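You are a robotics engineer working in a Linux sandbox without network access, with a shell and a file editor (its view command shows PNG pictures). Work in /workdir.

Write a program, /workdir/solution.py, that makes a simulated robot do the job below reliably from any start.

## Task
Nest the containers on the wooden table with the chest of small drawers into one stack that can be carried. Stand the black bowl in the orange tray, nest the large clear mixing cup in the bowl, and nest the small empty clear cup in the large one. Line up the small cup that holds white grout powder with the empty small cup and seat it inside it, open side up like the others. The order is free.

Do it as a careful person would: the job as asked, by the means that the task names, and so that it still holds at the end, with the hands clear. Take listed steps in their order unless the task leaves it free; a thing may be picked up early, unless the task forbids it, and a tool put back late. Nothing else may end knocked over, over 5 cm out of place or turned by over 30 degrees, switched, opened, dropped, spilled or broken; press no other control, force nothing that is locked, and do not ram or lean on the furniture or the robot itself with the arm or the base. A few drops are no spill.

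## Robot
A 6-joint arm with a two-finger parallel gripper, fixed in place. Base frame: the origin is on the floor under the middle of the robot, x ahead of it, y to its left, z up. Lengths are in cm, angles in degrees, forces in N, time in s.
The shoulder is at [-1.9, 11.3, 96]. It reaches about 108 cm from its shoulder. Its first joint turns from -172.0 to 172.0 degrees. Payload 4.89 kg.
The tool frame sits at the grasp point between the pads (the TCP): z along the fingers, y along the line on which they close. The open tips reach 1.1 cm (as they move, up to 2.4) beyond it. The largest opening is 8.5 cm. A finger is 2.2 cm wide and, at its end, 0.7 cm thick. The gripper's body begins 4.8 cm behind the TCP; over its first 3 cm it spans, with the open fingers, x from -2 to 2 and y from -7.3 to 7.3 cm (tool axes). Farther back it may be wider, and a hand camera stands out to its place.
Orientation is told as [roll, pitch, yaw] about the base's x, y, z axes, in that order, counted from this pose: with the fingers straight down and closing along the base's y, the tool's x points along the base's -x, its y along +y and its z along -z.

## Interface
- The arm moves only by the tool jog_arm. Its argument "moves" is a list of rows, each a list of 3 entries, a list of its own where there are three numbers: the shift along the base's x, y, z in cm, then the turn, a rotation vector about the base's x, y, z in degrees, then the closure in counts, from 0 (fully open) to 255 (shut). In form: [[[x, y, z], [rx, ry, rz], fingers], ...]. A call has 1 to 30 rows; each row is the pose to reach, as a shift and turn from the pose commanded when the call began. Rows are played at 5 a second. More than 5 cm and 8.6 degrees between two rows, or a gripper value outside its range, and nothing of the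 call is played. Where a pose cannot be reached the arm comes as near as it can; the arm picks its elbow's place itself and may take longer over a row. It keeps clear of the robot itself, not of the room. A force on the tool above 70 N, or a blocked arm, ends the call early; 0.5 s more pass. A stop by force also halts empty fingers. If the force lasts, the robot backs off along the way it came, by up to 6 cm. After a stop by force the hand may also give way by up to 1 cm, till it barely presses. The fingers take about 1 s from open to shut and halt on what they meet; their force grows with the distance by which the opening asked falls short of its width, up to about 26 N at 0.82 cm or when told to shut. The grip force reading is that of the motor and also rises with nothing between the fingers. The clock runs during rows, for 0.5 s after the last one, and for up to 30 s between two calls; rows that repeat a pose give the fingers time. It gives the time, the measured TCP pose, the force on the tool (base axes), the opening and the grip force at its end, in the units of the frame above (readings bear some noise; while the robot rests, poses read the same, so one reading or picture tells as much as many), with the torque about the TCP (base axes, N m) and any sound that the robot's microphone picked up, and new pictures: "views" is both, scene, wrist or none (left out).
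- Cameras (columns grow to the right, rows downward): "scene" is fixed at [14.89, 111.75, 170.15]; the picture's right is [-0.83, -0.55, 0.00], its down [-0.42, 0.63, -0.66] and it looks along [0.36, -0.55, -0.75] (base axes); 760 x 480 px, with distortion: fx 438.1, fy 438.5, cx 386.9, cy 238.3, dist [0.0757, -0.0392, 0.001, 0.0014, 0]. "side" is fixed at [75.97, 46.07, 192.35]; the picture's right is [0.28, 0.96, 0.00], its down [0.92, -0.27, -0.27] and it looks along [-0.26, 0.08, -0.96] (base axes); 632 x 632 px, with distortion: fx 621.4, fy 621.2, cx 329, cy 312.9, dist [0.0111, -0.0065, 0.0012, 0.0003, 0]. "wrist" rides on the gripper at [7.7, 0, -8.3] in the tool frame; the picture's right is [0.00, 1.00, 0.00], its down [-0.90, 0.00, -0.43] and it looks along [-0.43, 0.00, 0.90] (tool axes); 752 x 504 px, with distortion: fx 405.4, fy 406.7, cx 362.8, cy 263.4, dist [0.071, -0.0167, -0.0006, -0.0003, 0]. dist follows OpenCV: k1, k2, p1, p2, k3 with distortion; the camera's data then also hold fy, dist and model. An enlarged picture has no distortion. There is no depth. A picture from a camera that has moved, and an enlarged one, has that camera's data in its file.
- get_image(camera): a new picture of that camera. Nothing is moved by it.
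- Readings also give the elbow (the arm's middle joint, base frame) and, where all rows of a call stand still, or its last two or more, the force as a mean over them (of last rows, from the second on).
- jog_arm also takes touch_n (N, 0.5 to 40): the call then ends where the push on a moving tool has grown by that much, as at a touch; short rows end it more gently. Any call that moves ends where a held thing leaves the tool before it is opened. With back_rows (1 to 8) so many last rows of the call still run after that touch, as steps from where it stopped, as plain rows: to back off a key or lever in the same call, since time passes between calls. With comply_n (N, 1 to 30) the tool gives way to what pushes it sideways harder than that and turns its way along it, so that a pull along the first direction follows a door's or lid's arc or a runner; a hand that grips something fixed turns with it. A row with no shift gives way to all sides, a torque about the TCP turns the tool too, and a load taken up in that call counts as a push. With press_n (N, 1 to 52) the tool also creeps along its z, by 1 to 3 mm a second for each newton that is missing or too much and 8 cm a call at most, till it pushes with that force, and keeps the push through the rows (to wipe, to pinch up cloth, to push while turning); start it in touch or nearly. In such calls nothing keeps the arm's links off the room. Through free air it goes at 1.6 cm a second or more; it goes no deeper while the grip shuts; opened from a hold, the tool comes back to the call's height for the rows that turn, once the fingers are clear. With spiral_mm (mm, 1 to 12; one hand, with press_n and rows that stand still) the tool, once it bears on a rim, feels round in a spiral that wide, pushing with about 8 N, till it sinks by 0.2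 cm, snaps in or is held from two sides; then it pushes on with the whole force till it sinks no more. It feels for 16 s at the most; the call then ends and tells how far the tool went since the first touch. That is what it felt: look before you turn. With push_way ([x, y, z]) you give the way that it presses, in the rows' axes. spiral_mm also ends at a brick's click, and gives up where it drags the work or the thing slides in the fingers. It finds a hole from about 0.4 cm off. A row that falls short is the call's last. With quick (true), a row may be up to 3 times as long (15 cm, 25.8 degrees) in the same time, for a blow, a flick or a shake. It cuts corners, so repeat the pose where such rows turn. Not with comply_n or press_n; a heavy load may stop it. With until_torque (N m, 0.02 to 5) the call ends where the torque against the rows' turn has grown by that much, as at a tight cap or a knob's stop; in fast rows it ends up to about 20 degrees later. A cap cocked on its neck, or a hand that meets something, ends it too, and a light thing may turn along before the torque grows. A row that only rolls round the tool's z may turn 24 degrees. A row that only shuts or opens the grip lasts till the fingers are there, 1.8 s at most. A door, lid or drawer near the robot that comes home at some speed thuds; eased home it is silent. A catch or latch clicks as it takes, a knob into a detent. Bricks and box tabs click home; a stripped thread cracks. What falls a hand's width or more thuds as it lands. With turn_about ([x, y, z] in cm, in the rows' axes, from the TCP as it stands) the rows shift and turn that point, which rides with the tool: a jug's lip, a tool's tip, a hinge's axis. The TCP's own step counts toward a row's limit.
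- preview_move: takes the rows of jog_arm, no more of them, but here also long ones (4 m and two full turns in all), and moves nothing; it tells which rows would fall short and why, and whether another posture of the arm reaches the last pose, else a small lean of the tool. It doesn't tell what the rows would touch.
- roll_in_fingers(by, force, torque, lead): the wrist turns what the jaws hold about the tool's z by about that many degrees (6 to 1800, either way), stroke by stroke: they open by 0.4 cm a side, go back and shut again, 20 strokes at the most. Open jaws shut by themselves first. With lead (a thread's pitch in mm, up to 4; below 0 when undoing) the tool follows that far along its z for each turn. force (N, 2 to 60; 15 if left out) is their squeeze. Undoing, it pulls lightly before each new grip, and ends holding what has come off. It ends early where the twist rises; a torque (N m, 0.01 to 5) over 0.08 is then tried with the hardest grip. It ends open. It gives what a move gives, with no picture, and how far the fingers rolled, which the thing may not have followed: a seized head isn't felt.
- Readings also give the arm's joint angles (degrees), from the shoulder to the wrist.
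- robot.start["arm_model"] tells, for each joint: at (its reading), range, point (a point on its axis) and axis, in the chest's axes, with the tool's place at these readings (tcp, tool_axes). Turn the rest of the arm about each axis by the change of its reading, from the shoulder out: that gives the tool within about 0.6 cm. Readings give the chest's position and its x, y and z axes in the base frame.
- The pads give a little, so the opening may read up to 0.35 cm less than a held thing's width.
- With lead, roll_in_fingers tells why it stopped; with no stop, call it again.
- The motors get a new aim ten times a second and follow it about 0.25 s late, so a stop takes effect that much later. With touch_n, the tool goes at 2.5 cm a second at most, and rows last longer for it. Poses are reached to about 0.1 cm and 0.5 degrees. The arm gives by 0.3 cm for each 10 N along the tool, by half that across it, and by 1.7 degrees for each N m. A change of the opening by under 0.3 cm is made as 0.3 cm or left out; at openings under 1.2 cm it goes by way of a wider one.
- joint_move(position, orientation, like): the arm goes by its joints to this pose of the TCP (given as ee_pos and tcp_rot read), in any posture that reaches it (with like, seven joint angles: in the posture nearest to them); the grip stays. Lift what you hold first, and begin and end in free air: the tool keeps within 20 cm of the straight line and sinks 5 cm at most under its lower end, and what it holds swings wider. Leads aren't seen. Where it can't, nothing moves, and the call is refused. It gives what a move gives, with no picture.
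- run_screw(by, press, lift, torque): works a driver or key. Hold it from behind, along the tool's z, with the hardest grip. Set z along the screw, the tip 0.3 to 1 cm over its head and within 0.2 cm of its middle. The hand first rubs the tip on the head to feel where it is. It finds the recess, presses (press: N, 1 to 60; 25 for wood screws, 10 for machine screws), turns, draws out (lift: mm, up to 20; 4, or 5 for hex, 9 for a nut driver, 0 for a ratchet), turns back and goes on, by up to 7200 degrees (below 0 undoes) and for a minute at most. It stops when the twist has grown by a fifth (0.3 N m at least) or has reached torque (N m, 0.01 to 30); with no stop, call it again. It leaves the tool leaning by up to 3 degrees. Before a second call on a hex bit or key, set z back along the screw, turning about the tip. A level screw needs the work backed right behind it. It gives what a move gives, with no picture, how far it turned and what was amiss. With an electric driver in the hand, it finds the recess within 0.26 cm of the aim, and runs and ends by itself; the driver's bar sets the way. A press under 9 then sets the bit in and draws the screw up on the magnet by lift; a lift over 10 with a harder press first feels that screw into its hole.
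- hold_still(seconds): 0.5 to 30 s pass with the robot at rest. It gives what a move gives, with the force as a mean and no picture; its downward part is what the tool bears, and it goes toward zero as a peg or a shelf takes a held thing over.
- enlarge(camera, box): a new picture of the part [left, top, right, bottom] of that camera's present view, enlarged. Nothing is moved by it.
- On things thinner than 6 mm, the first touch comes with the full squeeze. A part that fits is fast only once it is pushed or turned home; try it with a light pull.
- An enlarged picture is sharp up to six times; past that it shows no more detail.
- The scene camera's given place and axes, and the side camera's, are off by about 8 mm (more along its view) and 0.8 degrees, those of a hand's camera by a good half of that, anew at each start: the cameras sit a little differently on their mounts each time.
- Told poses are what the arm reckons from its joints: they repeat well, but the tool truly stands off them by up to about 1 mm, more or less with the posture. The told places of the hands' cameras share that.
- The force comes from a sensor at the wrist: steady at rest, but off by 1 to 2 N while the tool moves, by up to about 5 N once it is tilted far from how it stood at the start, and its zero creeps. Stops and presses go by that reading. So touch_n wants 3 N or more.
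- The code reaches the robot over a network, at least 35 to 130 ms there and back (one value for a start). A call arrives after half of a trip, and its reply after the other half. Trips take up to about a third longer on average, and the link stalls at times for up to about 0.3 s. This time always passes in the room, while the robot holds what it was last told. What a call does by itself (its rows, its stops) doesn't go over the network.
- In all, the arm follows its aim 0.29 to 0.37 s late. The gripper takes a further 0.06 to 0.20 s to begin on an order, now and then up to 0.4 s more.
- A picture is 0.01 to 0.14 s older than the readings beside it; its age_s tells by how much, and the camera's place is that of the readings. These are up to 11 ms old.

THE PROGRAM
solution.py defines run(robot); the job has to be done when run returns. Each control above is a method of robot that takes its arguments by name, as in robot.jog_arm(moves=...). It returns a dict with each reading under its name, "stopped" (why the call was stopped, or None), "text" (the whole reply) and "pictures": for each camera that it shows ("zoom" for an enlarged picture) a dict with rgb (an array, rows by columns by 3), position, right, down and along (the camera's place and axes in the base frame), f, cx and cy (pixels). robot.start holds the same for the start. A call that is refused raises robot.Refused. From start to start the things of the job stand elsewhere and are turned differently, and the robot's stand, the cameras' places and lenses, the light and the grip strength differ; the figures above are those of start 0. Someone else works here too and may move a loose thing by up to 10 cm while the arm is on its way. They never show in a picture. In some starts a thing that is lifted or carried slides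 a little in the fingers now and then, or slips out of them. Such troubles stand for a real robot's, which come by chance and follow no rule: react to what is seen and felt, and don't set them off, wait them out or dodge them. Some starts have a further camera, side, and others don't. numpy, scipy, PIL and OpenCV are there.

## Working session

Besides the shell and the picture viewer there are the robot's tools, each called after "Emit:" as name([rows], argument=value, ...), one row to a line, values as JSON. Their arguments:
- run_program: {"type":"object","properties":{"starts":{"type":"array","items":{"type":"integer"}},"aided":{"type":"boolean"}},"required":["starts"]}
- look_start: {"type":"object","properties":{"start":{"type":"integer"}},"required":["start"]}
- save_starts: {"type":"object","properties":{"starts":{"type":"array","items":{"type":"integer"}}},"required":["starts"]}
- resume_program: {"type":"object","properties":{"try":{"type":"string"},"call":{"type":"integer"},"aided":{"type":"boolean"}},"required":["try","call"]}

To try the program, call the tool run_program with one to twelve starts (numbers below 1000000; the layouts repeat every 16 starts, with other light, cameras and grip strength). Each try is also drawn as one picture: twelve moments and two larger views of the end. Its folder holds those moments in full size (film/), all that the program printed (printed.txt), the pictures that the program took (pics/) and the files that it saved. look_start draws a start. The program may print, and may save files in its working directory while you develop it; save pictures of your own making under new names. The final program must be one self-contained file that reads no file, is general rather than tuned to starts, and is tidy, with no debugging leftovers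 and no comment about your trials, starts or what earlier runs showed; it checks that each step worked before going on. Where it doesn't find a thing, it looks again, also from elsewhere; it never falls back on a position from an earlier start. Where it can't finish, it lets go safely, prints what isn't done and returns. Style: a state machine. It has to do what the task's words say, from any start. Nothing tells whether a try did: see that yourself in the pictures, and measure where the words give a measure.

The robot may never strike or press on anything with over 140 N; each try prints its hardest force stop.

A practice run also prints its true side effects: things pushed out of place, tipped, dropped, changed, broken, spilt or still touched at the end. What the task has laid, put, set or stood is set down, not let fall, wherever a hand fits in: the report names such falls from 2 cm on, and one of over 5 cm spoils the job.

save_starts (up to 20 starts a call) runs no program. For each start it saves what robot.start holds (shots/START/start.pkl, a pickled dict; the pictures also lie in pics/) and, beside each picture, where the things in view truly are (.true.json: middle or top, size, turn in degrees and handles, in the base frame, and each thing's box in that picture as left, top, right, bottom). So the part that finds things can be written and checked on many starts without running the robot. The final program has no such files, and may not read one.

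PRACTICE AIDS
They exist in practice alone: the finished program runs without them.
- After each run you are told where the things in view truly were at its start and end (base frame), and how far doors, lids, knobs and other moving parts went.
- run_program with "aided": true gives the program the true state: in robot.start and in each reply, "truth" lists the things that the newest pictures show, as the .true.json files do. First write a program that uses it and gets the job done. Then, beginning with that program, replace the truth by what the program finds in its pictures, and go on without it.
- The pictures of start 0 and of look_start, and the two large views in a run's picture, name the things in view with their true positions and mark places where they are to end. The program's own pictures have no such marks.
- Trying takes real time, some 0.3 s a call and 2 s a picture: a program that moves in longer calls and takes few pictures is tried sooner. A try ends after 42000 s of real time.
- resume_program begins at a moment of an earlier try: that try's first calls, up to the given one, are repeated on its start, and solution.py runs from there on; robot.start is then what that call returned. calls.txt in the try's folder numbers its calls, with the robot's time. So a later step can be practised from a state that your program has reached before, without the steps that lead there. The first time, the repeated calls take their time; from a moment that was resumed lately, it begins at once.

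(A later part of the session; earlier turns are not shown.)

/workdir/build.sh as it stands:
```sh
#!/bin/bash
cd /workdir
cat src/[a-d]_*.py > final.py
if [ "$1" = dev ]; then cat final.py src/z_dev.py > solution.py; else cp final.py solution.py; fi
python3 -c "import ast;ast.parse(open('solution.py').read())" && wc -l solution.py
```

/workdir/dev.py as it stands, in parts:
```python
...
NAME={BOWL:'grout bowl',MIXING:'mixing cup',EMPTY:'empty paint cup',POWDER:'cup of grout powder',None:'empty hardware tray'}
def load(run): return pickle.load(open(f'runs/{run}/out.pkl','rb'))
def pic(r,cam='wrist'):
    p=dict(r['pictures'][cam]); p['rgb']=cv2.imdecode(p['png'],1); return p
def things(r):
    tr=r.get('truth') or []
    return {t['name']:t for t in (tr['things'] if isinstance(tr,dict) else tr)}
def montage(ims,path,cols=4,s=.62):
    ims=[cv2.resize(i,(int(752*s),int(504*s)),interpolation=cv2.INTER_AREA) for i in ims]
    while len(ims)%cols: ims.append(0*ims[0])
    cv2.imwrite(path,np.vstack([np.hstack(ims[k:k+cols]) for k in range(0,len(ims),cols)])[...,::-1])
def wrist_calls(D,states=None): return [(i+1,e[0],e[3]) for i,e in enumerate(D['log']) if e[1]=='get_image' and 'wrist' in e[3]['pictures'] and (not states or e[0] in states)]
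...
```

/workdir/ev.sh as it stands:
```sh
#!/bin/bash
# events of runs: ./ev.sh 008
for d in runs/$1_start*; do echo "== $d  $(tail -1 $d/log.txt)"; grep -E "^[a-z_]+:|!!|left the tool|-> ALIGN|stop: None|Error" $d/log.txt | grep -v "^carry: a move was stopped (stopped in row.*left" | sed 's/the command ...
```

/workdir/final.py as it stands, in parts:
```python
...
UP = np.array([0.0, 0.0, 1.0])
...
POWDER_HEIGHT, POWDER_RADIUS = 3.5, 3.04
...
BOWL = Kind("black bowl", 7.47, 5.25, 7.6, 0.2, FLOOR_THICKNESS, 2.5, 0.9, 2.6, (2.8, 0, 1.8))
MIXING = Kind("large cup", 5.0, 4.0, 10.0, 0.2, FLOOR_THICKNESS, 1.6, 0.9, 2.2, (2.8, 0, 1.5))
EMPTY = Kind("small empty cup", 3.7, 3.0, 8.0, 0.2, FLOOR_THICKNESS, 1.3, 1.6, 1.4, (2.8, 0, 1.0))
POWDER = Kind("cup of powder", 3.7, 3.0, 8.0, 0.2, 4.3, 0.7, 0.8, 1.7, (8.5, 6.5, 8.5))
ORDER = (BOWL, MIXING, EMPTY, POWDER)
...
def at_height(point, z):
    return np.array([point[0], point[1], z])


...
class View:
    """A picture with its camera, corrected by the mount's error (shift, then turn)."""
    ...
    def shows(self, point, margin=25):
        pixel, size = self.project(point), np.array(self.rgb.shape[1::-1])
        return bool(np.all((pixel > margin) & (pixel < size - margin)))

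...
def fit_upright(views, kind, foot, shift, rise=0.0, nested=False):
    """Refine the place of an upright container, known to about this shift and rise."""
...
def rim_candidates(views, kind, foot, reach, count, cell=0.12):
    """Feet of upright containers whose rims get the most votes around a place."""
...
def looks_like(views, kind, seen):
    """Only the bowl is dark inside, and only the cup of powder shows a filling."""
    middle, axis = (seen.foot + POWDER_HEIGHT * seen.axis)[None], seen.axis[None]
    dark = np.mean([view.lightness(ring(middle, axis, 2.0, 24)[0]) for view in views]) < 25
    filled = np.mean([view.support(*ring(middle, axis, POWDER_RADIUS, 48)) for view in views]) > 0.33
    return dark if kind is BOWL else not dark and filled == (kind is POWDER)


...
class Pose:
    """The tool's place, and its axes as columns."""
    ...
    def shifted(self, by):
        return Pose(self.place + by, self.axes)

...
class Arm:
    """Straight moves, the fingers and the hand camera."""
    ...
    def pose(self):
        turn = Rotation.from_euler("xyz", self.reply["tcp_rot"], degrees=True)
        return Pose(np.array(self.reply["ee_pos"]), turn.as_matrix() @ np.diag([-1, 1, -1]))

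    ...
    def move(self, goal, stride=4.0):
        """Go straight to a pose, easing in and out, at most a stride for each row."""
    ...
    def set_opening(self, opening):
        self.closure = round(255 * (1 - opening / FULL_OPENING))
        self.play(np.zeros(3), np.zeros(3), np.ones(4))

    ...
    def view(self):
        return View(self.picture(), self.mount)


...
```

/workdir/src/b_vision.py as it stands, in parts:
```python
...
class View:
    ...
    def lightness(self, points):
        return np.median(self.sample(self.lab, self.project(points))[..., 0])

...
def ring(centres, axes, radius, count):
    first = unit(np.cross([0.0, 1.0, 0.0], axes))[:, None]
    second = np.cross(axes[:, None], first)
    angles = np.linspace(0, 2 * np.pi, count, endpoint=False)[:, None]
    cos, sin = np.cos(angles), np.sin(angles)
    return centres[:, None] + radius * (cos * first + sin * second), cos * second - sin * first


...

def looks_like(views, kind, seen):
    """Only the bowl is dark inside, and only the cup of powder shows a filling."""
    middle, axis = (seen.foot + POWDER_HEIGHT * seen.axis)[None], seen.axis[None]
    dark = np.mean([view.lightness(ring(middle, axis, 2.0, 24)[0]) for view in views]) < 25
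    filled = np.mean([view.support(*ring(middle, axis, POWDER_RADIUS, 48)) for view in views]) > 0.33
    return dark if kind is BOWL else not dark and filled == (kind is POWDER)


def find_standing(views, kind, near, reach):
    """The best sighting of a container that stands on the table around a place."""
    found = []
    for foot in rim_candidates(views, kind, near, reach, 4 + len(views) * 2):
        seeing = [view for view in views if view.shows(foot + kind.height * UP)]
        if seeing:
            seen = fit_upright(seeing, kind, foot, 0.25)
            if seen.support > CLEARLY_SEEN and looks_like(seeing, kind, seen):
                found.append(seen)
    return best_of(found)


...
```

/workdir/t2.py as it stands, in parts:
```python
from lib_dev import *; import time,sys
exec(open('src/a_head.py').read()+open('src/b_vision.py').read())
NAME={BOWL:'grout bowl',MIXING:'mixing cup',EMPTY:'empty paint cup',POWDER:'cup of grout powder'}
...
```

Emit:
run_program(starts=[3,4,5,6,7,8,9,10,11,12,14,15], aided=true)

```text
start 3: the program ran to its end; ended at 299 s after 156 calls; force stops 0; side effects: none; picture: runs/009_start3/film.png
truly, at the start (base frame, cm): grout bowl middle [49.0, 66.0, 91.8], turned -45.0 degrees; empty hardware tray middle [32.2, 84.8, 89.2], turned -110.0 degrees; mixing cup middle [61.9, 57.3, 93.0], turned 123.0 degrees; empty paint cup middle [65.6, 44.3, 92.0], turned -118.0 degrees; cup of grout powder middle [76.6, 39.4, 92.0], turned -45.0 degrees
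truly, at the end (base frame, cm): grout bowl middle [32.2, 84.8, 92.2], turned -28.0 degrees; empty hardware tray middle [32.2, 84.8, 89.2], turned -110.0 degrees; mixing cup middle [32.2, 84.9, 93.8], turned 150.0 degrees; empty paint cup middle [32.9, 84.9, 93.2], turned -79.0 degrees; cup of grout powder middle [32.8, 85.0, 97.5], turned -2.0 degrees
truly, parts that move: yellow nuts drawer slides from 0 (shut) to 160 (open) mm: 0 at the start, 0 to 0 on the way, 0 at the end; old hardware drawer slides from 0 (shut) to 160 (open) mm: 0 at the start, 0 to 0 on the way, 0 at the end; tees drawer slides from 0 (shut) to 160 (open) mm: 0 at the start, 0 to 0 on the way, 0 at the end; elbows drawer slides from 0 (shut) to 160 (open) mm: 0 at the start, 0 to 0 on the way, 0 at the end; catches drawer slides from 0 (shut) to 160 (open) mm: 0 at the start, 0 to 0 on the way, 0 at the end; nickel hinges drawer slides from 0 (shut) to 160 (open) mm: 0 at the start, 0 to 0 on the way, 0 at the end; braces drawer slides from 0 (shut) to 160 (open) mm: 0 at the start, 0 to 0 on the way, 0 at the end; red nuts drawer slides from 0 (shut) to 160 (open) mm: 0 at the start, 0 to 0 on the way, 0 at the end
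Done: all containers are nested in one stack.

start 4: the program ran to its end; ended at 352 s after 182 calls; force stops 0; side effects: none; picture: runs/009_start4/film.png
truly, at the start (base frame, cm): grout bowl middle [63.1, 66.8, 91.8], turned -18.0 degrees; empty hardware tray middle [42.2, 83.0, 89.2], turned -130.0 degrees; mixing cup middle [70.9, 51.2, 93.0], turned -45.0 degrees; empty paint cup middle [84.6, 47.9, 92.0], turned 81.0 degrees; cup of grout powder middle [87.1, 35.9, 92.0], turned -45.0 degrees
truly, at the end (base frame, cm): grout bowl middle [42.2, 82.9, 92.2], turned 0.0 degrees; empty hardware tray middle [42.2, 83.0, 89.2], turned -130.0 degrees; mixing cup middle [42.2, 82.8, 93.8], turned -19.0 degrees; empty paint cup middle [42.8, 82.7, 93.2], turned 112.0 degrees; cup of grout powder middle [42.8, 82.7, 97.6], turned -3.0 degrees
truly, parts that move: old hardware drawer slides from 0 (shut) to 160 (open) mm: 0 at the start, 0 to 0 on the way, 0 at the end; yellow nuts drawer slides from 0 (shut) to 160 (open) mm: 0 at the start, 0 to 0 on the way, 0 at the end; tees drawer slides from 0 (shut) to 160 (open) mm: 0 at the start, 0 to 0 on the way, 0 at the end; elbows drawer slides from 0 (shut) to 160 (open) mm: 0 at the start, 0 to 0 on the way, 0 at the end; braces drawer slides from 0 (shut) to 160 (open) mm: 0 at the start, 0 to 0 on the way, 0 at the end; dowels drawer slides from 0 (shut) to 160 (open) mm: 0 at the start, 0 to 0 on the way, 0 at the end; red nuts drawer slides from 0 (shut) to 160 (open) mm: 0 at the start, 0 to 0 on the way, 0 at the end; crimp rings drawer slides from 0 (shut) to 160 (open) mm: 0 at the start, 0 to 0 on the way, 0 at the end
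Not done: the cup of powder is not in the small empty cup.

start 5: the program ran to its end; ended at 183 s after 103 calls; force stops 0; side effects: cup tipped; picture: runs/009_start5/film.png
truly, at the start (base frame, cm): grout bowl middle [58.2, 69.0, 91.8], turned -150.0 degrees; empty hardware tray middle [42.0, 79.3, 89.2], turned -128.0 degrees; mixing cup middle [75.9, 55.6, 93.0], turned -147.0 degrees; empty paint cup middle [80.9, 43.2, 92.0], turned 151.0 degrees; cup of grout powder middle [87.1, 35.9, 92.0], turned -45.0 degrees
truly, at the end (base frame, cm): grout bowl middle [42.1, 79.3, 92.2], turned -130.0 degrees; empty hardware tray middle [42.0, 79.3, 89.2], turned -128.0 degrees; mixing cup middle [63.5, 62.9, 92.5], turned -146.0 degrees; empty paint cup middle [80.9, 43.2, 92.0], turned 151.0 degrees; cup of grout powder middle [87.1, 35.9, 92.0], turned -45.0 degrees
truly, parts that move: old hardware drawer slides from 0 (shut) to 160 (open) mm: 0 at the start, 0 to 0 on the way, 0 at the end; yellow nuts drawer slides from 0 (shut) to 160 (open) mm: 0 at the start, 0 to 0 on the way, 0 at the end; tees drawer slides from 0 (shut) to 160 (open) mm: 0 at the start, 0 to 0 on the way, 0 at the end; elbows drawer slides from 0 (shut) to 160 (open) mm: 0 at the start, 0 to 0 on the way, 0 at the end; braces drawer slides from 0 (shut) to 160 (open) mm: 0 at the start, 0 to 0 on the way, 0 at the end; red nuts drawer slides from 0 (shut) to 160 (open) mm: 0 at the start, 0 to 0 on the way, 0 at the end; brass hinges drawer slides from 0 (shut) to 160 (open) mm: 0 at the start, 0 to 0 on the way, 0 at the end; dowels drawer slides from 0 (shut) to 160 (open) mm: 0 at the start, 0 to 0 on the way, 0 at the end
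Not done: the cup of powder is not in the small empty cup.

start 6: the program ran to its end; ended at 241 s after 128 calls; force stops 0; side effects: none; picture: runs/009_start6/film.png
truly, at the start (base frame, cm): grout bowl middle [49.0, 66.0, 91.8], turned -45.0 degrees; empty hardware tray middle [32.8, 86.1, 89.2], turned 72.0 degrees; mixing cup middle [60.3, 54.7, 93.0], turned -45.0 degrees; empty paint cup middle [73.6, 51.3, 92.0], turned 15.0 degrees; cup of grout powder middle [76.6, 39.4, 92.0], turned -45.0 degrees
truly, at the end (base frame, cm): grout bowl middle [32.8, 86.1, 92.2], turned -29.0 degrees; empty hardware tray middle [32.8, 86.1, 89.2], turned 72.0 degrees; mixing cup middle [32.6, 85.8, 93.8], turned -22.0 degrees; empty paint cup middle [33.2, 85.8, 93.2], turned 45.0 degrees; cup of grout powder middle [33.2, 85.8, 97.5], turned -2.0 degrees
truly, parts that move: yellow nuts drawer slides from 0 (shut) to 160 (open) mm: 0 at the start, 0 to 0 on the way, 0 at the end; old hardware drawer slides from 0 (shut) to 160 (open) mm: 0 at the start, 0 to 0 on the way, 0 at the end; tees drawer slides from 0 (shut) to 160 (open) mm: 0 at the start, 0 to 0 on the way, 0 at the end; elbows drawer slides from 0 (shut) to 160 (open) mm: 0 at the start, 0 to 0 on the way, 0 at the end; catches drawer slides from 0 (shut) to 160 (open) mm: 0 at the start, 0 to 0 on the way, 0 at the end; nickel hinges drawer slides from 0 (shut) to 160 (open) mm: 0 at the start, 0 to 0 on the way, 0 at the end; braces drawer slides from 0 (shut) to 160 (open) mm: 0 at the start, 0 to 0 on the way, 0 at the end; red nuts drawer slides from 0 (shut) to 160 (open) mm: 0 at the start, 0 to 0 on the way, 0 at the end
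Done: all containers are nested in one stack.

start 7: the program ran to its end; ended at 241 s after 128 calls; force stops 0; side effects: none; picture: runs/009_start7/film.png
truly, at the start (base frame, cm): grout bowl middle [47.1, 67.0, 91.8], turned -47.0 degrees; empty hardware tray middle [33.8, 85.7, 89.2], turned -163.0 degrees; mixing cup middle [62.8, 57.5, 93.0], turned -27.0 degrees; empty paint cup middle [68.8, 46.2, 92.0], turned -45.0 degrees; cup of grout powder middle [76.5, 39.4, 92.0], turned -45.0 degrees
truly, at the end (base frame, cm): grout bowl middle [33.8, 85.7, 92.2], turned -33.0 degrees; empty hardware tray middle [33.8, 85.7, 89.2], turned -163.0 degrees; mixing cup middle [33.4, 85.9, 93.8], turned 1.0 degrees; empty paint cup middle [34.0, 85.9, 93.2], turned -9.0 degrees; cup of grout powder middle [34.0, 85.9, 97.4], turned -2.0 degrees
truly, parts that move: yellow nuts drawer slides from 0 (shut) to 160 (open) mm: 0 at the start, 0 to 0 on the way, 0 at the end; old hardware drawer slides from 0 (shut) to 160 (open) mm: 0 at the start, 0 to 0 on the way, 0 at the end; tees drawer slides from 0 (shut) to 160 (open) mm: 0 at the start, 0 to 0 on the way, 0 at the end; elbows drawer slides from 0 (shut) to 160 (open) mm: 0 at the start, 0 to 0 on the way, 0 at the end; catches drawer slides from 0 (shut) to 160 (open) mm: 0 at the start, 0 to 0 on the way, 0 at the end; nickel hinges drawer slides from 0 (shut) to 160 (open) mm: 0 at the start, 0 to 0 on the way, 0 at the end; braces drawer slides from 0 (shut) to 160 (open) mm: 0 at the start, 0 to 0 on the way, 0 at the end; red nuts drawer slides from 0 (shut) to 160 (open) mm: 0 at the start, 0 to 0 on the way, 0 at the end
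Done: all containers are nested in one stack.

start 8: the program ran to its end; ended at 243 s after 128 calls; force stops 0; side effects: none; picture: runs/009_start8/film.png
truly, at the start (base frame, cm): grout bowl middle [62.6, 66.2, 91.8], turned 158.0 degrees; empty hardware tray middle [43.0, 83.4, 89.2], turned -75.0 degrees; mixing cup middle [67.4, 47.9, 93.0], turned 132.0 degrees; empty paint cup middle [79.7, 51.2, 92.0], turned -30.0 degrees; cup of grout powder middle [87.1, 35.9, 92.0], turned -45.0 degrees
truly, at the end (base frame, cm): grout bowl middle [43.2, 83.3, 92.2], turned 175.0 degrees; empty hardware tray middle [43.1, 83.4, 89.2], turned -75.0 degrees; mixing cup middle [43.1, 83.1, 93.8], turned 156.0 degrees; empty paint cup middle [43.6, 83.2, 93.2], turned -4.0 degrees; cup of grout powder middle [43.6, 83.2, 97.4], turned -6.0 degrees
truly, parts that move: yellow nuts drawer slides from 0 (shut) to 160 (open) mm: 0 at the start, 0 to 0 on the way, 0 at the end; old hardware drawer slides from 0 (shut) to 160 (open) mm: 0 at the start, 0 to 0 on the way, 0 at the end; elbows drawer slides from 0 (shut) to 160 (open) mm: 0 at the start, 0 to 0 on the way, 0 at the end; tees drawer slides from 0 (shut) to 160 (open) mm: 0 at the start, 0 to 0 on the way, 0 at the end; dowels drawer slides from 0 (shut) to 160 (open) mm: 0 at the start, 0 to 0 on the way, 0 at the end; braces drawer slides from 0 (shut) to 160 (open) mm: 0 at the start, 0 to 0 on the way, 0 at the end; crimp rings drawer slides from 0 (shut) to 160 (open) mm: 0 at the start, 0 to 0 on the way, 0 at the end; red nuts drawer slides from 0 (shut) to 160 (open) mm: 0 at the start, 0 to 0 on the way, 0 at the end
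Done: all containers are nested in one stack.

start 9: the program ran to its end; ended at 254 s after 137 calls; force stops 0; side effects: none; picture: runs/009_start9/film.png
truly, at the start (base frame, cm): grout bowl middle [50.4, 69.8, 91.8], turned 36.0 degrees; empty hardware tray middle [31.5, 87.0, 89.2], turned -91.0 degrees; mixing cup middle [57.3, 53.7, 93.0], turned -24.0 degrees; empty paint cup middle [66.0, 44.5, 92.0], turned -164.0 degrees; cup of grout powder middle [76.6, 39.4, 92.0], turned -45.0 degrees
truly, at the end (base frame, cm): grout bowl middle [31.4, 86.9, 92.2], turned 54.0 degrees; empty hardware tray middle [31.6, 87.0, 89.2], turned -91.0 degrees; mixing cup middle [31.1, 87.0, 93.8], turned 3.0 degrees; empty paint cup middle [31.8, 87.0, 93.2], turned -131.0 degrees; cup of grout powder middle [31.7, 87.0, 97.5], turned 0.0 degrees
truly, parts that move: yellow nuts drawer slides from 0 (shut) to 160 (open) mm: 0 at the start, 0 to 0 on the way, 0 at the end; old hardware drawer slides from 0 (shut) to 160 (open) mm: 0 at the start, 0 to 0 on the way, 0 at the end; tees drawer slides from 0 (shut) to 160 (open) mm: 0 at the start, 0 to 0 on the way, 0 at the end; elbows drawer slides from 0 (shut) to 160 (open) mm: 0 at the start, 0 to 0 on the way, 0 at the end; catches drawer slides from 0 (shut) to 160 (open) mm: 0 at the start, 0 to 0 on the way, 0 at the end; nickel hinges drawer slides from 0 (shut) to 160 (open) mm: 0 at the start, 0 to 0 on the way, 0 at the end; braces drawer slides from 0 (shut) to 160 (open) mm: 0 at the start, 0 to 0 on the way, 0 at the end; dowels drawer slides from 0 (shut) to 160 (open) mm: 0 at the start, 0 to 0 on the way, 0 at the end
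Done: all containers are nested in one stack.

start 10: the program ran to its end; ended at 286 s after 159 calls; force stops 0; side effects: none; picture: runs/009_start10/film.png
truly, at the start (base frame, cm): grout bowl middle [52.4, 64.4, 91.8], turned 93.0 degrees; empty hardware tray middle [34.0, 81.8, 89.2], turned -114.0 degrees; mixing cup middle [60.3, 47.6, 93.0], turned -45.0 degrees; empty paint cup middle [70.8, 41.7, 92.0], turned -23.0 degrees; cup of grout powder middle [76.5, 32.4, 92.0], turned -45.0 degrees
truly, at the end (base frame, cm): grout bowl middle [33.9, 81.8, 92.2], turned 108.0 degrees; empty hardware tray middle [34.1, 81.7, 89.2], turned -114.0 degrees; mixing cup middle [33.4, 81.6, 93.8], turned -22.0 degrees; empty paint cup middle [34.1, 81.7, 93.2], turned -1.0 degrees; cup of grout powder middle [34.0, 81.7, 97.4], turned 1.0 degrees
truly, parts that move: old hardware drawer slides from 0 (shut) to 160 (open) mm: 0 at the start, 0 to 0 on the way, 0 at the end; yellow nuts drawer slides from 0 (shut) to 160 (open) mm: 0 at the start, 0 to 0 on the way, 0 at the end; elbows drawer slides from 0 (shut) to 160 (open) mm: 0 at the start, 0 to 0 on the way, 0 at the end; tees drawer slides from 0 (shut) to 160 (open) mm: 0 at the start, 0 to 0 on the way, 0 at the end; red nuts drawer slides from 0 (shut) to 160 (open) mm: 0 at the start, 0 to 0 on the way, 0 at the end; nickel hinges drawer slides from 0 (shut) to 160 (open) mm: 0 at the start, 0 to 0 on the way, 0 at the end; braces drawer slides from 0 (shut) to 160 (open) mm: 0 at the start, 0 to 0 on the way, 0 at the end; catches drawer slides from 0 (shut) to 160 (open) mm: 0 at the start, 0 to 0 on the way, 0 at the end
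Done: all containers are nested in one stack.

start 11: the program ran to its end; ended at 173 s after 96 calls; force stops 0; side effects: cup tipped; picture: runs/009_start11/film.png
truly, at the start (base frame, cm): grout bowl middle [49.0, 66.0, 91.8], turned -45.0 degrees; empty hardware tray middle [38.8, 82.5, 89.2], turned 161.0 degrees; mixing cup middle [60.3, 54.7, 93.0], turned -45.0 degrees; empty paint cup middle [72.9, 51.0, 92.0], turned 70.0 degrees; cup of grout powder middle [76.6, 39.4, 92.0], turned -45.0 degrees
truly, at the end (base frame, cm): grout bowl middle [38.8, 82.5, 92.2], turned -34.0 degrees; empty hardware tray middle [38.9, 82.5, 89.2], turned 161.0 degrees; mixing cup middle [43.4, 61.8, 92.4], turned -81.0 degrees; empty paint cup middle [72.9, 51.0, 92.0], turned 70.0 degrees; cup of grout powder middle [76.6, 39.4, 92.0], turned -45.0 degrees
truly, parts that move: old hardware drawer slides from 0 (shut) to 160 (open) mm: 0 at the start, 0 to 0 on the way, 0 at the end; yellow nuts drawer slides from 0 (shut) to 160 (open) mm: 0 at the start, 0 to 0 on the way, 0 at the end; tees drawer slides from 0 (shut) to 160 (open) mm: 0 at the start, 0 to 0 on the way, 0 at the end; catches drawer slides from 0 (shut) to 160 (open) mm: 0 at the start, 0 to 0 on the way, 0 at the end; elbows drawer slides from 0 (shut) to 160 (open) mm: 0 at the start, 0 to 0 on the way, 0 at the end; nickel hinges drawer slides from 0 (shut) to 160 (open) mm: 0 at the start, 0 to 0 on the way, 0 at the end; braces drawer slides from 0 (shut) to 160 (open) mm: 0 at the start, 0 to 0 on the way, 0 at the end; red nuts drawer slides from 0 (shut) to 160 (open) mm: 0 at the start, 0 to 0 on the way, 0 at the end
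Not done: the cup of powder is not in the small empty cup.

start 12: the program ran to its end; ended at 244 s after 128 calls; force stops 0; side effects: none; picture: runs/009_start12/film.png
truly, at the start (base frame, cm): grout bowl middle [53.5, 64.1, 91.8], turned -68.0 degrees; empty hardware tray middle [36.4, 80.7, 89.2], turned -29.0 degrees; mixing cup middle [63.9, 51.1, 93.0], turned -45.0 degrees; empty paint cup middle [75.1, 44.8, 92.0], turned -110.0 degrees; cup of grout powder middle [80.1, 35.9, 92.0], turned -45.0 degrees
truly, at the end (base frame, cm): grout bowl middle [36.4, 80.8, 92.2], turned -52.0 degrees; empty hardware tray middle [36.4, 80.7, 89.2], turned -29.0 degrees; mixing cup middle [35.8, 80.9, 93.8], turned -20.0 degrees; empty paint cup middle [36.5, 81.0, 93.2], turned -77.0 degrees; cup of grout powder middle [36.4, 81.0, 97.4], turned -2.0 degrees
truly, parts that move: yellow nuts drawer slides from 0 (shut) to 160 (open) mm: 0 at the start, 0 to 0 on the way, 0 at the end; old hardware drawer slides from 0 (shut) to 160 (open) mm: 0 at the start, 0 to 0 on the way, 0 at the end; tees drawer slides from 0 (shut) to 160 (open) mm: 0 at the start, 0 to 0 on the way, 0 at the end; elbows drawer slides from 0 (shut) to 160 (open) mm: 0 at the start, 0 to 0 on the way, 0 at the end; catches drawer slides from 0 (shut) to 160 (open) mm: 0 at the start, 0 to 0 on the way, 0 at the end; nickel hinges drawer slides from 0 (shut) to 160 (open) mm: 0 at the start, 0 to 0 on the way, 0 at the end; braces drawer slides from 0 (shut) to 160 (open) mm: 0 at the start, 0 to 0 on the way, 0 at the end; red nuts drawer slides from 0 (shut) to 160 (open) mm: 0 at the start, 0 to 0 on the way, 0 at the end
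Done: all containers are nested in one stack.

start 14: the program ran to its end; ended at 243 s after 128 calls; force stops 0; side effects: none; picture: runs/009_start14/film.png
truly, at the start (base frame, cm): grout bowl middle [60.2, 70.4, 91.8], turned -120.0 degrees; empty hardware tray middle [42.4, 84.0, 89.2], turned 176.0 degrees; mixing cup middle [67.4, 54.7, 93.0], turned -45.0 degrees; empty paint cup middle [81.2, 50.6, 92.0], turned 138.0 degrees; cup of grout powder middle [83.6, 39.4, 92.0], turned -45.0 degrees
truly, at the end (base frame, cm): grout bowl middle [42.4, 84.1, 92.2], turned -104.0 degrees; empty hardware tray middle [42.4, 84.0, 89.2], turned 176.0 degrees; mixing cup middle [42.4, 83.9, 93.8], turned -23.0 degrees; empty paint cup middle [43.0, 83.8, 93.2], turned 167.0 degrees; cup of grout powder middle [43.0, 83.8, 97.5], turned -6.0 degrees
truly, parts that move: old hardware drawer slides from 0 (shut) to 160 (open) mm: 0 at the start, 0 to 0 on the way, 0 at the end; tees drawer slides from 0 (shut) to 160 (open) mm: 0 at the start, 0 to 0 on the way, 0 at the end; yellow nuts drawer slides from 0 (shut) to 160 (open) mm: 0 at the start, 0 to 0 on the way, 0 at the end; braces drawer slides from 0 (shut) to 160 (open) mm: 0 at the start, 0 to 0 on the way, 0 at the end; red nuts drawer slides from 0 (shut) to 160 (open) mm: 0 at the start, 0 to 0 on the way, 0 at the end; brass hinges drawer slides from 0 (shut) to 160 (open) mm: 0 at the start, 0 to 0 on the way, 0 at the end; elbows drawer slides from 0 (shut) to 160 (open) mm: 0 at the start, 0 to 0 on the way, 0 at the end; nickel hinges drawer slides from 0 (shut) to 160 (open) mm: 0 at the start, 0 to 0 on the way, 0 at the end
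Done: all containers are nested in one stack.

start 15: the program ran to its end; ended at 249 s after 128 calls; force stops 0; side effects: none; picture: runs/009_start15/film.png
truly, at the start (base frame, cm): grout bowl middle [52.5, 62.4, 91.8], turned -45.0 degrees; empty hardware tray middle [38.2, 85.4, 89.2], turned -168.0 degrees; mixing cup middle [60.5, 49.1, 93.0], turned 58.0 degrees; empty paint cup middle [74.3, 46.6, 92.0], turned -135.0 degrees; cup of grout powder middle [80.1, 35.9, 92.0], turned -45.0 degrees
truly, at the end (base frame, cm): grout bowl middle [38.3, 85.5, 92.2], turned -28.0 degrees; empty hardware tray middle [38.2, 85.4, 89.2], turned -168.0 degrees; mixing cup middle [38.2, 85.3, 93.8], turned 83.0 degrees; empty paint cup middle [38.8, 85.4, 93.2], turned -103.0 degrees; cup of grout powder middle [38.8, 85.4, 97.4], turned -2.0 degrees
truly, parts that move: yellow nuts drawer slides from 0 (shut) to 160 (open) mm: 0 at the start, 0 to 0 on the way, 0 at the end; old hardware drawer slides from 0 (shut) to 160 (open) mm: 0 at the start, 0 to 0 on the way, 0 at the end; tees drawer slides from 0 (shut) to 160 (open) mm: 0 at the start, 0 to 0 on the way, 0 at the end; elbows drawer slides from 0 (shut) to 160 (open) mm: 0 at the start, 0 to 0 on the way, 0 at the end; catches drawer slides from 0 (shut) to 160 (open) mm: 0 at the start, 0 to 0 on the way, 0 at the end; nickel hinges drawer slides from 0 (shut) to 160 (open) mm: 0 at the start, 0 to 0 on the way, 0 at the end; dowels drawer slides from 0 (shut) to 160 (open) mm: 0 at the start, 0 to 0 on the way, 0 at the end; braces drawer slides from 0 (shut) to 160 (open) mm: 0 at the start, 0 to 0 on the way, 0 at the end
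Done: all containers are nested in one stack.
```

```bash
cd /workdir && ./ev.sh 009 7 | cut -c1-140; python3 - <<'EOF'
from dev import *
for run in sorted(glob.glob('runs/009_*')):
    D=load(run[5:])
    for i,e in enumerate(D['log']):
        r=e[3]
        if r.get('stopped') and 'left the tool' in r['stopped']:
            k=ORDER[r['_job']['n']]; print(run,k.name)
            for j in range(i-2,i+3):
                r=D['log'][j][3]; t=things(r).get(NAME[k])
                if 'ee_pos' in r: print('  ',j+1,D['log'][j][0],r['time'],r['ee_pos'],r['grip_width'],t and (t['centre'],t['tilt']))
EOF
```

```text
== runs/009_start10  Done: all containers are nested in one stack.
   !! moved empty paint cup [70.8, 41.7, 92.0] -> [64.6, 49.1, 92.0] tilt 0 call 77
grasp: the small empty cup has moved
   call 96 stop: stopped in row 6: the held thing left the tool; 
== runs/009_start11  Not done: the cup of powder is not in the small empty cup.
   call 59 stop: stopped in row 6: the held thing left the tool; 
locate: the large cup is no longer where it was
survey: the large cup is not to be seen standing on the table
survey: the large cup is not to be seen standing on the table
== runs/009_start12  Done: all containers are nested in one stack.
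== runs/009_start14  Done: all containers are nested in one stack.
== runs/009_start15  Done: all containers are nested in one stack.
== runs/009_start3  Done: all containers are nested in one stack.
survey: the small empty cup is not to be seen standing on the table
survey: the small empty cup is not to be seen standing on the table
== runs/009_start4  Not done: the cup of powder is not in the small empty cup.
   !! moved empty paint cup [84.6, 47.9, 92.0] -> [78.9, 48.4, 92.0] tilt 0 call 77
grasp: the small empty cup has moved
locate: the small empty cup is no longer where it was
locate: the cup of powder is no longer where it was
survey: the cup of powder is not to be seen standing on the table
survey: the cup of powder is not to be seen standing on the table
== runs/009_start5  Not done: the cup of powder is not in the small empty cup.
   !! moved grout bowl [58.2, 69.0, 91.8] -> [62.1, 60.1, 91.8] tilt 0 call 23
grasp: the black bowl has moved
   call 67 stop: stopped in row 9: the held thing left the tool; 
locate: the large cup is no longer where it was
survey: the large cup is not to be seen standing on the table
survey: the large cup is not to be seen standing on the table
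== runs/009_start6  Done: all containers are nested in one stack.
== runs/009_start7  Done: all containers are nested in one stack.
== runs/009_start8  Done: all containers are nested in one stack.
== runs/009_start9  Done: all containers are nested in one stack.
   !! moved grout bowl [50.4, 69.8, 91.8] -> [55.6, 75.3, 91.8] tilt 0 call 23
grasp: the black bowl has moved
runs/009_start10 small empty cup
   94 carry 167.6 [61.56, 51.22, 99.6] 0.69 ([64.5, 49.1, 95.1], 2)
   96 carry 169.4 [56.51, 56.18, 99.57] 0.0 ([64.7, 49.5, 92.0], 0)
   97 recover 171.2 [56.5, 56.2, 99.58] 0.99 ([64.7, 49.5, 92.0], 0)
   98 recover 173.7 [56.27, 56.45, 103.92] 0.99 ([64.7, 49.5, 92.0], 0)
runs/009_start11 large cup
   58 carry 100.1 [50.12, 64.74, 100.89] 0.64 ([54.3, 62.5, 96.1], 0)
   59 carry 101.5 [50.13, 64.74, 107.2] 0.0 ([43.4, 62.1, 92.5], 85)
   60 recover 103.4 [50.13, 64.73, 107.21] 1.47 ([43.4, 61.8, 92.4], 85)
   61 recover 106.0 [49.76, 65.0, 112.42] 1.47 ([43.4, 61.8, 92.4], 85)
runs/009_start5 large cup
   65 carry 115.2 [72.43, 58.93, 100.93] 0.65 ([75.8, 55.7, 96.0], 1)
   67 carry 117.8 [60.14, 66.6, 101.01] 0.0 ([63.8, 63.1, 92.5], 84)
   68 recover 119.8 [60.14, 66.59, 101.01] 1.49 ([63.5, 62.9, 92.5], 84)
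   69 recover 122.5 [59.8, 66.83, 106.23] 1.49 ([63.5, 62.9, 92.5], 84)
```

```bash
cd /workdir && for s in 3 4; do echo "== $s"; grep -v "held\|host\|tray sup\|Grip\|call .* stop" runs/009_start$s/log.txt | sed 's/ tilt 0.0//; s/true tilt 0//' | cut -c1-120 | awk 'NR<=6 || NR>22' | head -48; done; python3 t8.py 009
```

```text
== 3
CALIBRATE  (call 0, t=0)
    mount [-0.29 -0.23 -0.09 0.25 -0.11 -0.75] table 88.02 side -1
    black bowl sup 0.70 foot [48.94 66.05 88.02] | err [-0.06 0.05 0.02] 
    large cup sup 0.63 foot [61.84 57.38 88.02] | err [-0.06 0.08 0.02] 
    small empty cup sup 0.47 foot [65.66 44.37 88.02] | err [0.06 0.07 0.02] 
    cup of powder sup 0.59 foot [76.54 39.44 88.02] | err [-0.06 0.04 0.02] 
LOWER  (call 65, t=114)
    -> RELEASE foot-seat [0.04 0.05 0.05] large cup sup 0.62 foot [32.20 84.89 88.83] tilt 0.1 | err [-0.11 -0.02 -0.07]
RELEASE  (call 67, t=121)
CHECK_STACK  (call 69, t=126)
    black bowl sup 0.87 foot [32.16 84.83 88.37] | err [-0.04 0.03 -0.03] 
    large cup sup 0.79 foot [32.26 84.78 88.88] | err [-0.04 -0.02 0.08] 
LOCATE  (call 73, t=131)
    small empty cup sup 0.63 foot [65.61 44.29 88.02] | err [0.01 -0.01 0.02] 
GRASP  (call 75, t=136)
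CARRY  (call 82, t=147)
ALIGN  (call 88, t=159)
LOWER  (call 92, t=165)
    -> RELEASE foot-seat [-0.02 -0.00 0.22] small empty cup sup 0.46 foot [32.68 84.82 89.50] tilt 0.4 | err [-0.09 0.02
RELEASE  (call 94, t=173)
CHECK_STACK  (call 96, t=178)
    black bowl sup 0.86 foot [32.17 84.86 88.36] | err [-0.03 0.06 -0.04] 
    large cup sup 0.77 foot [32.16 84.94 88.87] | err [-0.04 0.04 0.07] 
    small empty cup sup 0.62 foot [32.74 85.01 89.22] | err [-0.06 0.01 0.02] 
LOCATE  (call 100, t=182)
    cup of powder sup 0.71 foot [76.52 39.38 88.02] | err [-0.08 -0.02 0.02] 
GRASP  (call 102, t=189)
CARRY  (call 109, t=199)
ALIGN  (call 115, t=212)
LOWER  (call 119, t=218)
    -> RELEASE foot-seat [0.01 -0.05 -0.04] cup of powder sup 0.64 foot [32.74 84.96 93.48] tilt 0.3 | err [-0.07 -0.02 
RELEASE  (call 121, t=227)
CHECK_STACK  (call 123, t=232)
    black bowl sup 0.83 foot [32.19 84.84 88.37] | err [-0.01 0.04 -0.03] 
    large cup sup 0.70 foot [32.22 84.91 88.88] | err [0.02 0.01 0.08] 
LOCATE  (call 127, t=237)
SURVEY  (call 127, t=237)
survey: the small empty cup is not to be seen standing on the table
RECOVER  (call 137, t=252)
CHECK_STACK  (call 137, t=252)
    black bowl sup 0.83 foot [32.16 84.83 88.36] | err [-0.04 0.03 -0.04] 
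    large cup sup 0.70 foot [32.21 84.88 88.92] | err [0.01 -0.02 0.12] 
LOCATE  (call 141, t=266)
SURVEY  (call 141, t=266)
survey: the small empty cup is not to be seen standing on the table
RECOVER  (call 151, t=281)
CHECK_STACK  (call 151, t=281)
    black bowl sup 0.84 foot [32.16 84.85 88.37] | err [-0.04 0.05 -0.03] 
== 4
CALIBRATE  (call 0, t=0)
    mount [-0.25 -0.30 -0.21 0.17 0.15 0.21] table 87.98 side -1
    black bowl sup 0.78 foot [63.07 66.78 87.98] | err [-0.03 -0.02 -0.02] 
    large cup sup 0.58 foot [71.01 51.24 87.98] | err [0.11 0.04 -0.02] 
    small empty cup sup 0.53 foot [84.81 47.96 87.98] | err [0.21 0.06 -0.02] 
    cup of powder sup 0.53 foot [87.23 35.87 87.98] | err [0.13 -0.03 -0.02] 
LOWER  (call 65, t=120)
    -> RELEASE foot-seat [0.05 0.02 0.16] large cup sup 0.59 foot [42.29 82.93 88.89] tilt 0.2 | err [-0.02 0.03 -0.01] 
RELEASE  (call 67, t=128)
CHECK_STACK  (call 69, t=132)
    black bowl sup 0.86 foot [42.25 82.91 88.36] | err [0.05 0.01 -0.04] 
    large cup sup 0.73 foot [42.30 82.82 88.85] | err [0.00 0.02 0.05] 
LOCATE  (call 73, t=137)
    small empty cup sup 0.60 foot [84.66 47.90 87.98] | err [0.06 0.00 -0.02] 
GRASP  (call 75, t=143)
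   !! moved empty paint cup [84.6, 47.9, 92.0] -> [78.9, 48.4, 92.0] tilt 0 call 77
grasp: the small empty cup has moved
RECOVER  (call 78, t=148)
CHECK_STACK  (call 78, t=148)
    black bowl sup 0.87 foot [42.26 82.93 88.33] | err [0.06 0.03 -0.07] 
    large cup sup 0.74 foot [42.30 82.82 88.86] | err [0.00 0.02 0.06] 
LOCATE  (call 82, t=156)
locate: the small empty cup is no longer where it was
RECOVER  (call 84, t=161)
CHECK_STACK  (call 84, t=161)
    black bowl sup 0.87 foot [42.25 82.93 88.34] | err [0.05 0.03 -0.06] 
    large cup sup 0.75 foot [42.31 82.83 88.84] | err [0.01 0.03 0.04] 
LOCATE  (call 88, t=169)
SURVEY  (call 88, t=169)
    cup of powder sup 0.52 foot [87.25 35.90 87.98] | err [0.15 -0.00 -0.02] 
    small empty cup sup 0.55 foot [78.98 48.43 87.98] | err [0.08 0.03 -0.02] 
LOCATE  (call 98, t=184)
    small empty cup sup 0.59 foot [78.90 48.43 87.98] | err [0.00 0.03 -0.02] 
GRASP  (call 100, t=193)
CARRY  (call 107, t=204)
ALIGN  (call 113, t=216)
LOWER  (call 117, t=222)
    -> RELEASE foot-seat [0.01 -0.05 0.82] small empty cup sup 0.44 foot [42.77 82.78 90.06] tilt 0.2 | err [-0.04 -0.02
RELEASE  (call 119, t=230)
CHECK_STACK  (call 121, t=234)
    black bowl sup 0.87 foot [42.24 82.93 88.34] | err [0.04 0.03 -0.06] 
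    large cup sup 0.73 foot [42.21 82.79 88.85] | err [0.01 -0.01 0.05] 
    small empty cup sup 0.64 foot [42.78 82.78 89.22] | err [0.08 -0.02 0.02] 
LOCATE  (call 125, t=239)
    cup of powder sup 0.69 foot [87.16 35.87 87.98] | err [0.06 -0.03 -0.02] 
GRASP  (call 127, t=245)
CARRY  (call 134, t=256)
ALIGN  (call 140, t=270)
runs/009_start7 36 align black bowl 0.48 [ 0.27 -0.13  0.03] 0.2 1 False
runs/009_start7 57 carry large cup 0.51 [ 0.23 -0.15  0.03] 0.4 1 False
runs/009_start7 61 carry large cup 0.53 [ 0.25 -0.13 -0.  ] 0.2 0 False
('black bowl', 'grasp')          26 mean [0.59 0.   0.   0.  ] min [0.36 0.   0.   0.  ] max [0.69 0.   0.   0.  ]
('black bowl', 'carry')          24 mean [ 0.56  0.07 -0.03 -0.16] min [ 0.44  0.02 -0.35 -1.4 ] max [0.68 0.24 0.17 0.72]
('black bowl', 'align')          12 mean [ 0.52  0.1  -0.05 -0.15] min [ 0.42  0.02 -0.29 -0.82] max [0.61 0.3  0.09 0.62]
('large cup', 'grasp')           24 mean [0.45 0.   0.   0.  ] min [0.35 0.   0.   0.  ] max [0.54 0.   0.   0.  ]
('large cup', 'carry')           22 mean [ 0.55  0.09 -0.05 -0.49] min [ 0.48  0.01 -0.39 -1.08] max [0.6  0.28 0.17 0.24]
('large cup', 'align')           10 mean [ 0.6   0.08 -0.04 -0.31] min [ 0.55  0.03 -0.41 -0.85] max [0.64 0.18 0.14 0.76]
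('small empty cup', 'grasp')     24 mean [0.42 0.   0.   0.  ] min [0.28 0.   0.   0.  ] max [0.53 0.   0.   0.  ]
('small empty cup', 'carry')     21 mean [ 0.45  0.08 -0.05 -0.53] min [ 0.42  0.01 -0.42 -1.55] max [0.5  0.23 0.15 0.9 ]
('small empty cup', 'align')     10 mean [ 0.48  0.1  -0.   -0.3 ] min [ 0.44  0.02 -0.31 -1.2 ] max [0.53 0.23 0.16 0.48]
('cup of powder', 'grasp')       20 mean [0.6 0.  0.  0. ] min [0.44 0.   0.   0.  ] max [0.71 0.   0.   0.  ]
('cup of powder', 'carry')       20 mean [ 0.55  0.07 -0.06  0.28] min [ 0.49  0.01 -0.39 -1.84] max [0.6  0.21 0.17 1.22]
('cup of powder', 'align')       10 mean [ 0.65  0.08 -0.05 -0.19] min [ 0.61  0.02 -0.44 -0.89] max [0.69 0.2  0.15 0.38]
```

```bash
cd /workdir && tail -32 runs/009_start4/log.txt | head -16 | cut -c1-130; python3 - <<'EOF'
from dev import *
D=load('009_start4')
r=D['log'][83][3]; v=View(pic(r),D['mount']); f=np.array([84.66,47.9,87.98])
for c in rim_candidates([v],EMPTY,f,16,8):
    s=fit_upright([v],EMPTY,c,.25); print(c,round(s.support,2),v.shows(c+8*UP),looks_like([v],EMPTY,s))
ims=[v.rgb]
W=wrist_calls(D,('check_stack',))
W=[w for w in W if w[0]>146]
ims+=[pic(w[2])['rgb'] for w in W[:2]]
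V=[View(pic(w[2]),D['mount']) for w in W[:2]]
for k,z in ((EMPTY,89.2),(POWDER,93.5)):
  for c in rim_candidates(V,k,np.array([42.78,82.78,z]),k.play,3):
    s=fit_upright(V,k,c,.2,.25,True); print(k.name,c,s.foot,round(s.support,2))
print(things(W[1][2])[NAME[POWDER]])
montage(ims,'/tmp/m.png',3,.8)
EOF
```

```text
    held cup of powder sup 0.68 foot [42.75 82.85 100.40] tilt 0.3 | err [-0.04 0.03 -0.10] true tilt 0 in tool [-3.65 -0.04 6.68]
    host True black bowl sup 0.59 foot [42.22 82.88 88.34] tilt 0.0 | err [0.02 -0.02 -0.06] true tilt 0
LOWER  (call 144, t=276)
   call 146 stop: stopped in row 12: the force on the tool changed by as much as was asked; the commanded pose now lies on the row
    -> RELEASE foot-seat [0.03 -0.04 -0.02] cup of powder sup 0.68 foot [42.81 82.74 93.50] tilt 0.3 | err [-0.01 0.04 -0.10] true
RELEASE  (call 146, t=285)
CHECK_STACK  (call 148, t=290)
    tray sup 0.46 foot [42.56 82.94 87.98] tilt 0.0 | err [0.36 -0.06 0.03] true tilt 0
    black bowl sup 0.84 foot [42.24 82.91 88.35] tilt 0.0 | err [0.04 0.01 -0.05] true tilt 0
    large cup sup 0.67 foot [42.22 82.75 88.86] tilt 0.0 | err [0.02 -0.05 0.06] true tilt 0
    small empty cup sup 0.54 foot [42.18 82.15 89.33] tilt 0.0 | err [-0.62 -0.55 0.13] true tilt 0
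LOCATE  (call 152, t=294)
locate: the cup of powder is no longer where it was
RECOVER  (call 154, t=301)
CHECK_STACK  (call 154, t=301)
    tray sup 0.47 foot [42.59 83.12 87.98] tilt 0.0 | err [0.39 0.12 0.03] true tilt 0
[78.88 48.36 87.98] 0.66 True False
[87.16 35.88 87.98] 0.33 True False
[87.28 38.88 87.98] 0.18 True True
[80.32 38.76 87.98] 0.1 True True
[99.04 44.28 87.98] 0.14 True True
[85.84 38.52 87.98] 0.12 True True
[80.44 60.72 87.98] 0.1 True True
[91.48 33.96 87.98] 0.12 True True
small empty cup [43.06 82.1  89.2 ] [43.02 82.   89.22] 0.53
small empty cup [42.1  82.34 89.2 ] [42.2  82.42 89.17] 0.54
cup of powder [42.94 82.82 93.5 ] [42.86 82.71 93.62] 0.69
{'name': 'cup of grout powder', 'centre': [42.8, 82.7, 97.6], 'size': [7.4, 7.2, 8.0], 'yaw': -3.0, 'tilt': 0, 'foot_top_z': [93.6, 101.6]}
```

View /tmp/m.png

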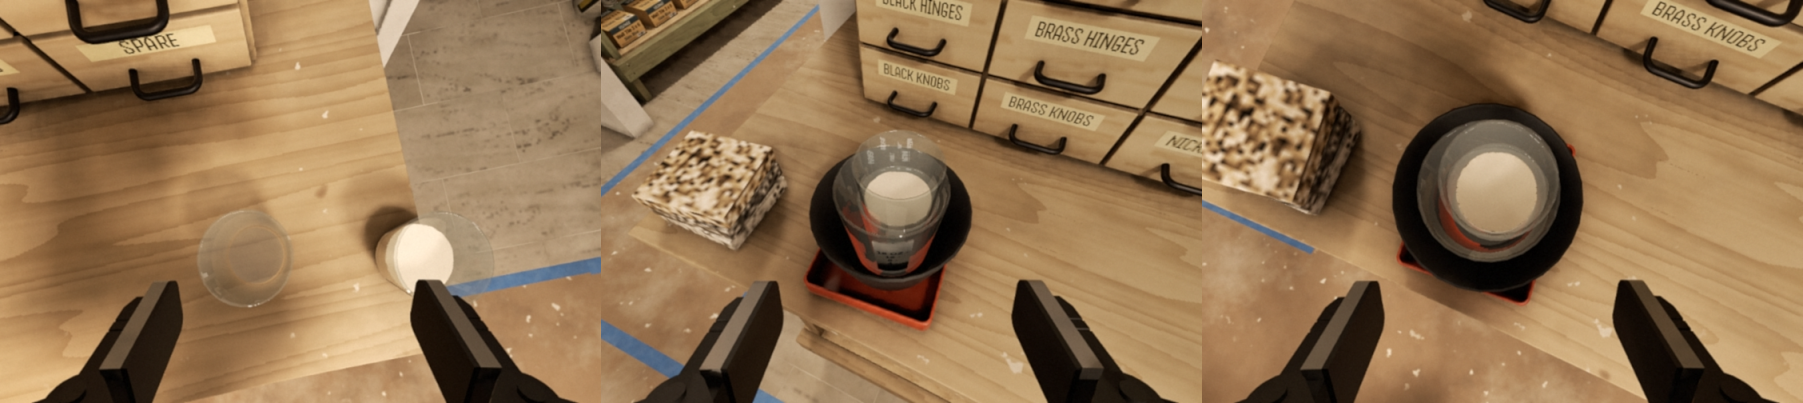

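```bash
cd /workdir && python3 - <<'EOF'
s=open('src/b_vision.py').read()
old=s[s.index('def looks_like('):s.index('def find_standing(')]
new='''def looks_like(views, kind, seen):
    """Only the bowl is dark inside, and only the cup of powder shows a light disc."""
    middle = (seen.foot + POWDER_HEIGHT * UP)[None]
    inner, outer = (np.mean([view.lightness(ring(middle, UP[None], radius, 36)[0]) for view in views])
                    for radius in (POWDER_RADIUS - 0.5, POWDER_RADIUS + 0.5))
    dark, filled = inner < 25, inner > outer + 9
    return dark if kind is BOWL else not dark and filled == (kind is POWDER)


'''
s=s.replace(old,new)
open('src/b_vision.py','w').write(s)
EOF
./build.sh dev; python3 - <<'EOF'
from dev import *
import collections
E=collections.defaultdict(list)
for run in sorted(glob.glob('runs/009_*')):
    D=load(run[5:])
    for c,s,r in wrist_calls(D,('calibrate','locate','survey')):
        v=View(pic(r),D['mount'])
        for k in ORDER:
            t=things(r).get(NAME[k])
            if not t or t['tilt'] or t['foot_top_z'][0]>88.1: continue
            f=at_height(t['centre'],88)
            if not v.shows(f+k.height*UP): continue
            seen=fit_upright([v],k,f,.15)
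            if seen.support<.38: continue
            m=(seen.foot+3.5*UP)[None]; a,b=(v.lightness(ring(m,UP[None],x,36)[0]) for x in (2.54,3.54))
            E[k.name].append([a,a-b])
for k,a in E.items(): a=np.array(a); print(k,len(a),np.percentile(a[:,0],[0,5,50,95,100]),np.percentile(a[:,1],[0,5,50,95,100]))
EOF
cat runs/009_start11/calls.txt | sed -n 53,60p
```

```text
1010 solution.py
black bowl 77 [ 0.67  1.21  3.59  8.22 11.52] [-0.12  0.09  0.74  4.1   6.54]
large cup 80 [38.44 42.62 55.13 64.49 71.33] [-11.1   -3.98   0.06   4.93  12.59]
small empty cup 92 [46.06 50.51 61.28 71.95 74.21] [-5.32 -3.44 -0.87  2.2   6.85]
cup of powder 82 [70.61 73.46 83.72 91.87 97.08] [13.16 13.62 24.15 29.29 31.53]
53 93.5 s jog_arm
54 93.5 s get_image
55 95.7 s jog_arm
56 97.6 s jog_arm
57 97.6 s get_image
58 100.1 s jog_arm
59 101.5 s jog_arm
60 103.4 s jog_arm
```

```bash
cd /workdir && python3 - <<'EOF'
s=open('src/b_vision.py').read()
s=s.replace('''    dark, filled = inner < 25, inner > outer + 9
    return dark if kind is BOWL else not dark and filled == (kind is POWDER)
''','''    dark, filled = inner < 25, inner > outer + 10
    return dark == (kind is BOWL) and (kind is MIXING or filled == (kind is POWDER))
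''')
open('src/b_vision.py','w').write(s)
EOF
./build.sh; cat > exp_slip.py <<'EOF'

def run(robot):
    a=Arm(robot)
    def show(tag,r=None):
        r=r or a.reply
        tr=r.get('truth') or []; t={t['name']:t for t in (tr['things'] if isinstance(tr,dict) else tr)}.get('mixing cup')
        print(tag,r.get('time'),r.get('ee_pos'),r.get('grip_width'),r.get('gripper_force'),(r.get('stopped') or '')[:45],t and (t['centre'],t['tilt']))
    def go(p,stride):
        try: a.move(p,stride)
        except Trouble: pass
        show('go')
    a.set_opening(OPENING); show('shut')
    go(a.pose.shifted(3*UP),1.5)
    show('pic',robot.get_image(camera='wrist'))
    R=Rotation.from_euler('z',7,degrees=True).as_matrix()
    go(Pose(np.array([50.12,64.74,100.89]),R@a.pose.axes),2.5)
    go(a.pose.shifted(6.5*UP),2.5)
    for i in range(2): show('pic',robot.get_image(camera='wrist'))
    go(Pose(np.array([41.,77,107.4]),R@a.pose.axes),2.5)
    a.reply=robot.hold_still(seconds=1); show('pic',robot.get_image(camera='wrist'))
EOF
(cat final.py; echo "OPENING=0"; cat exp_slip.py) > solution.py
```

```text
936 solution.py
```

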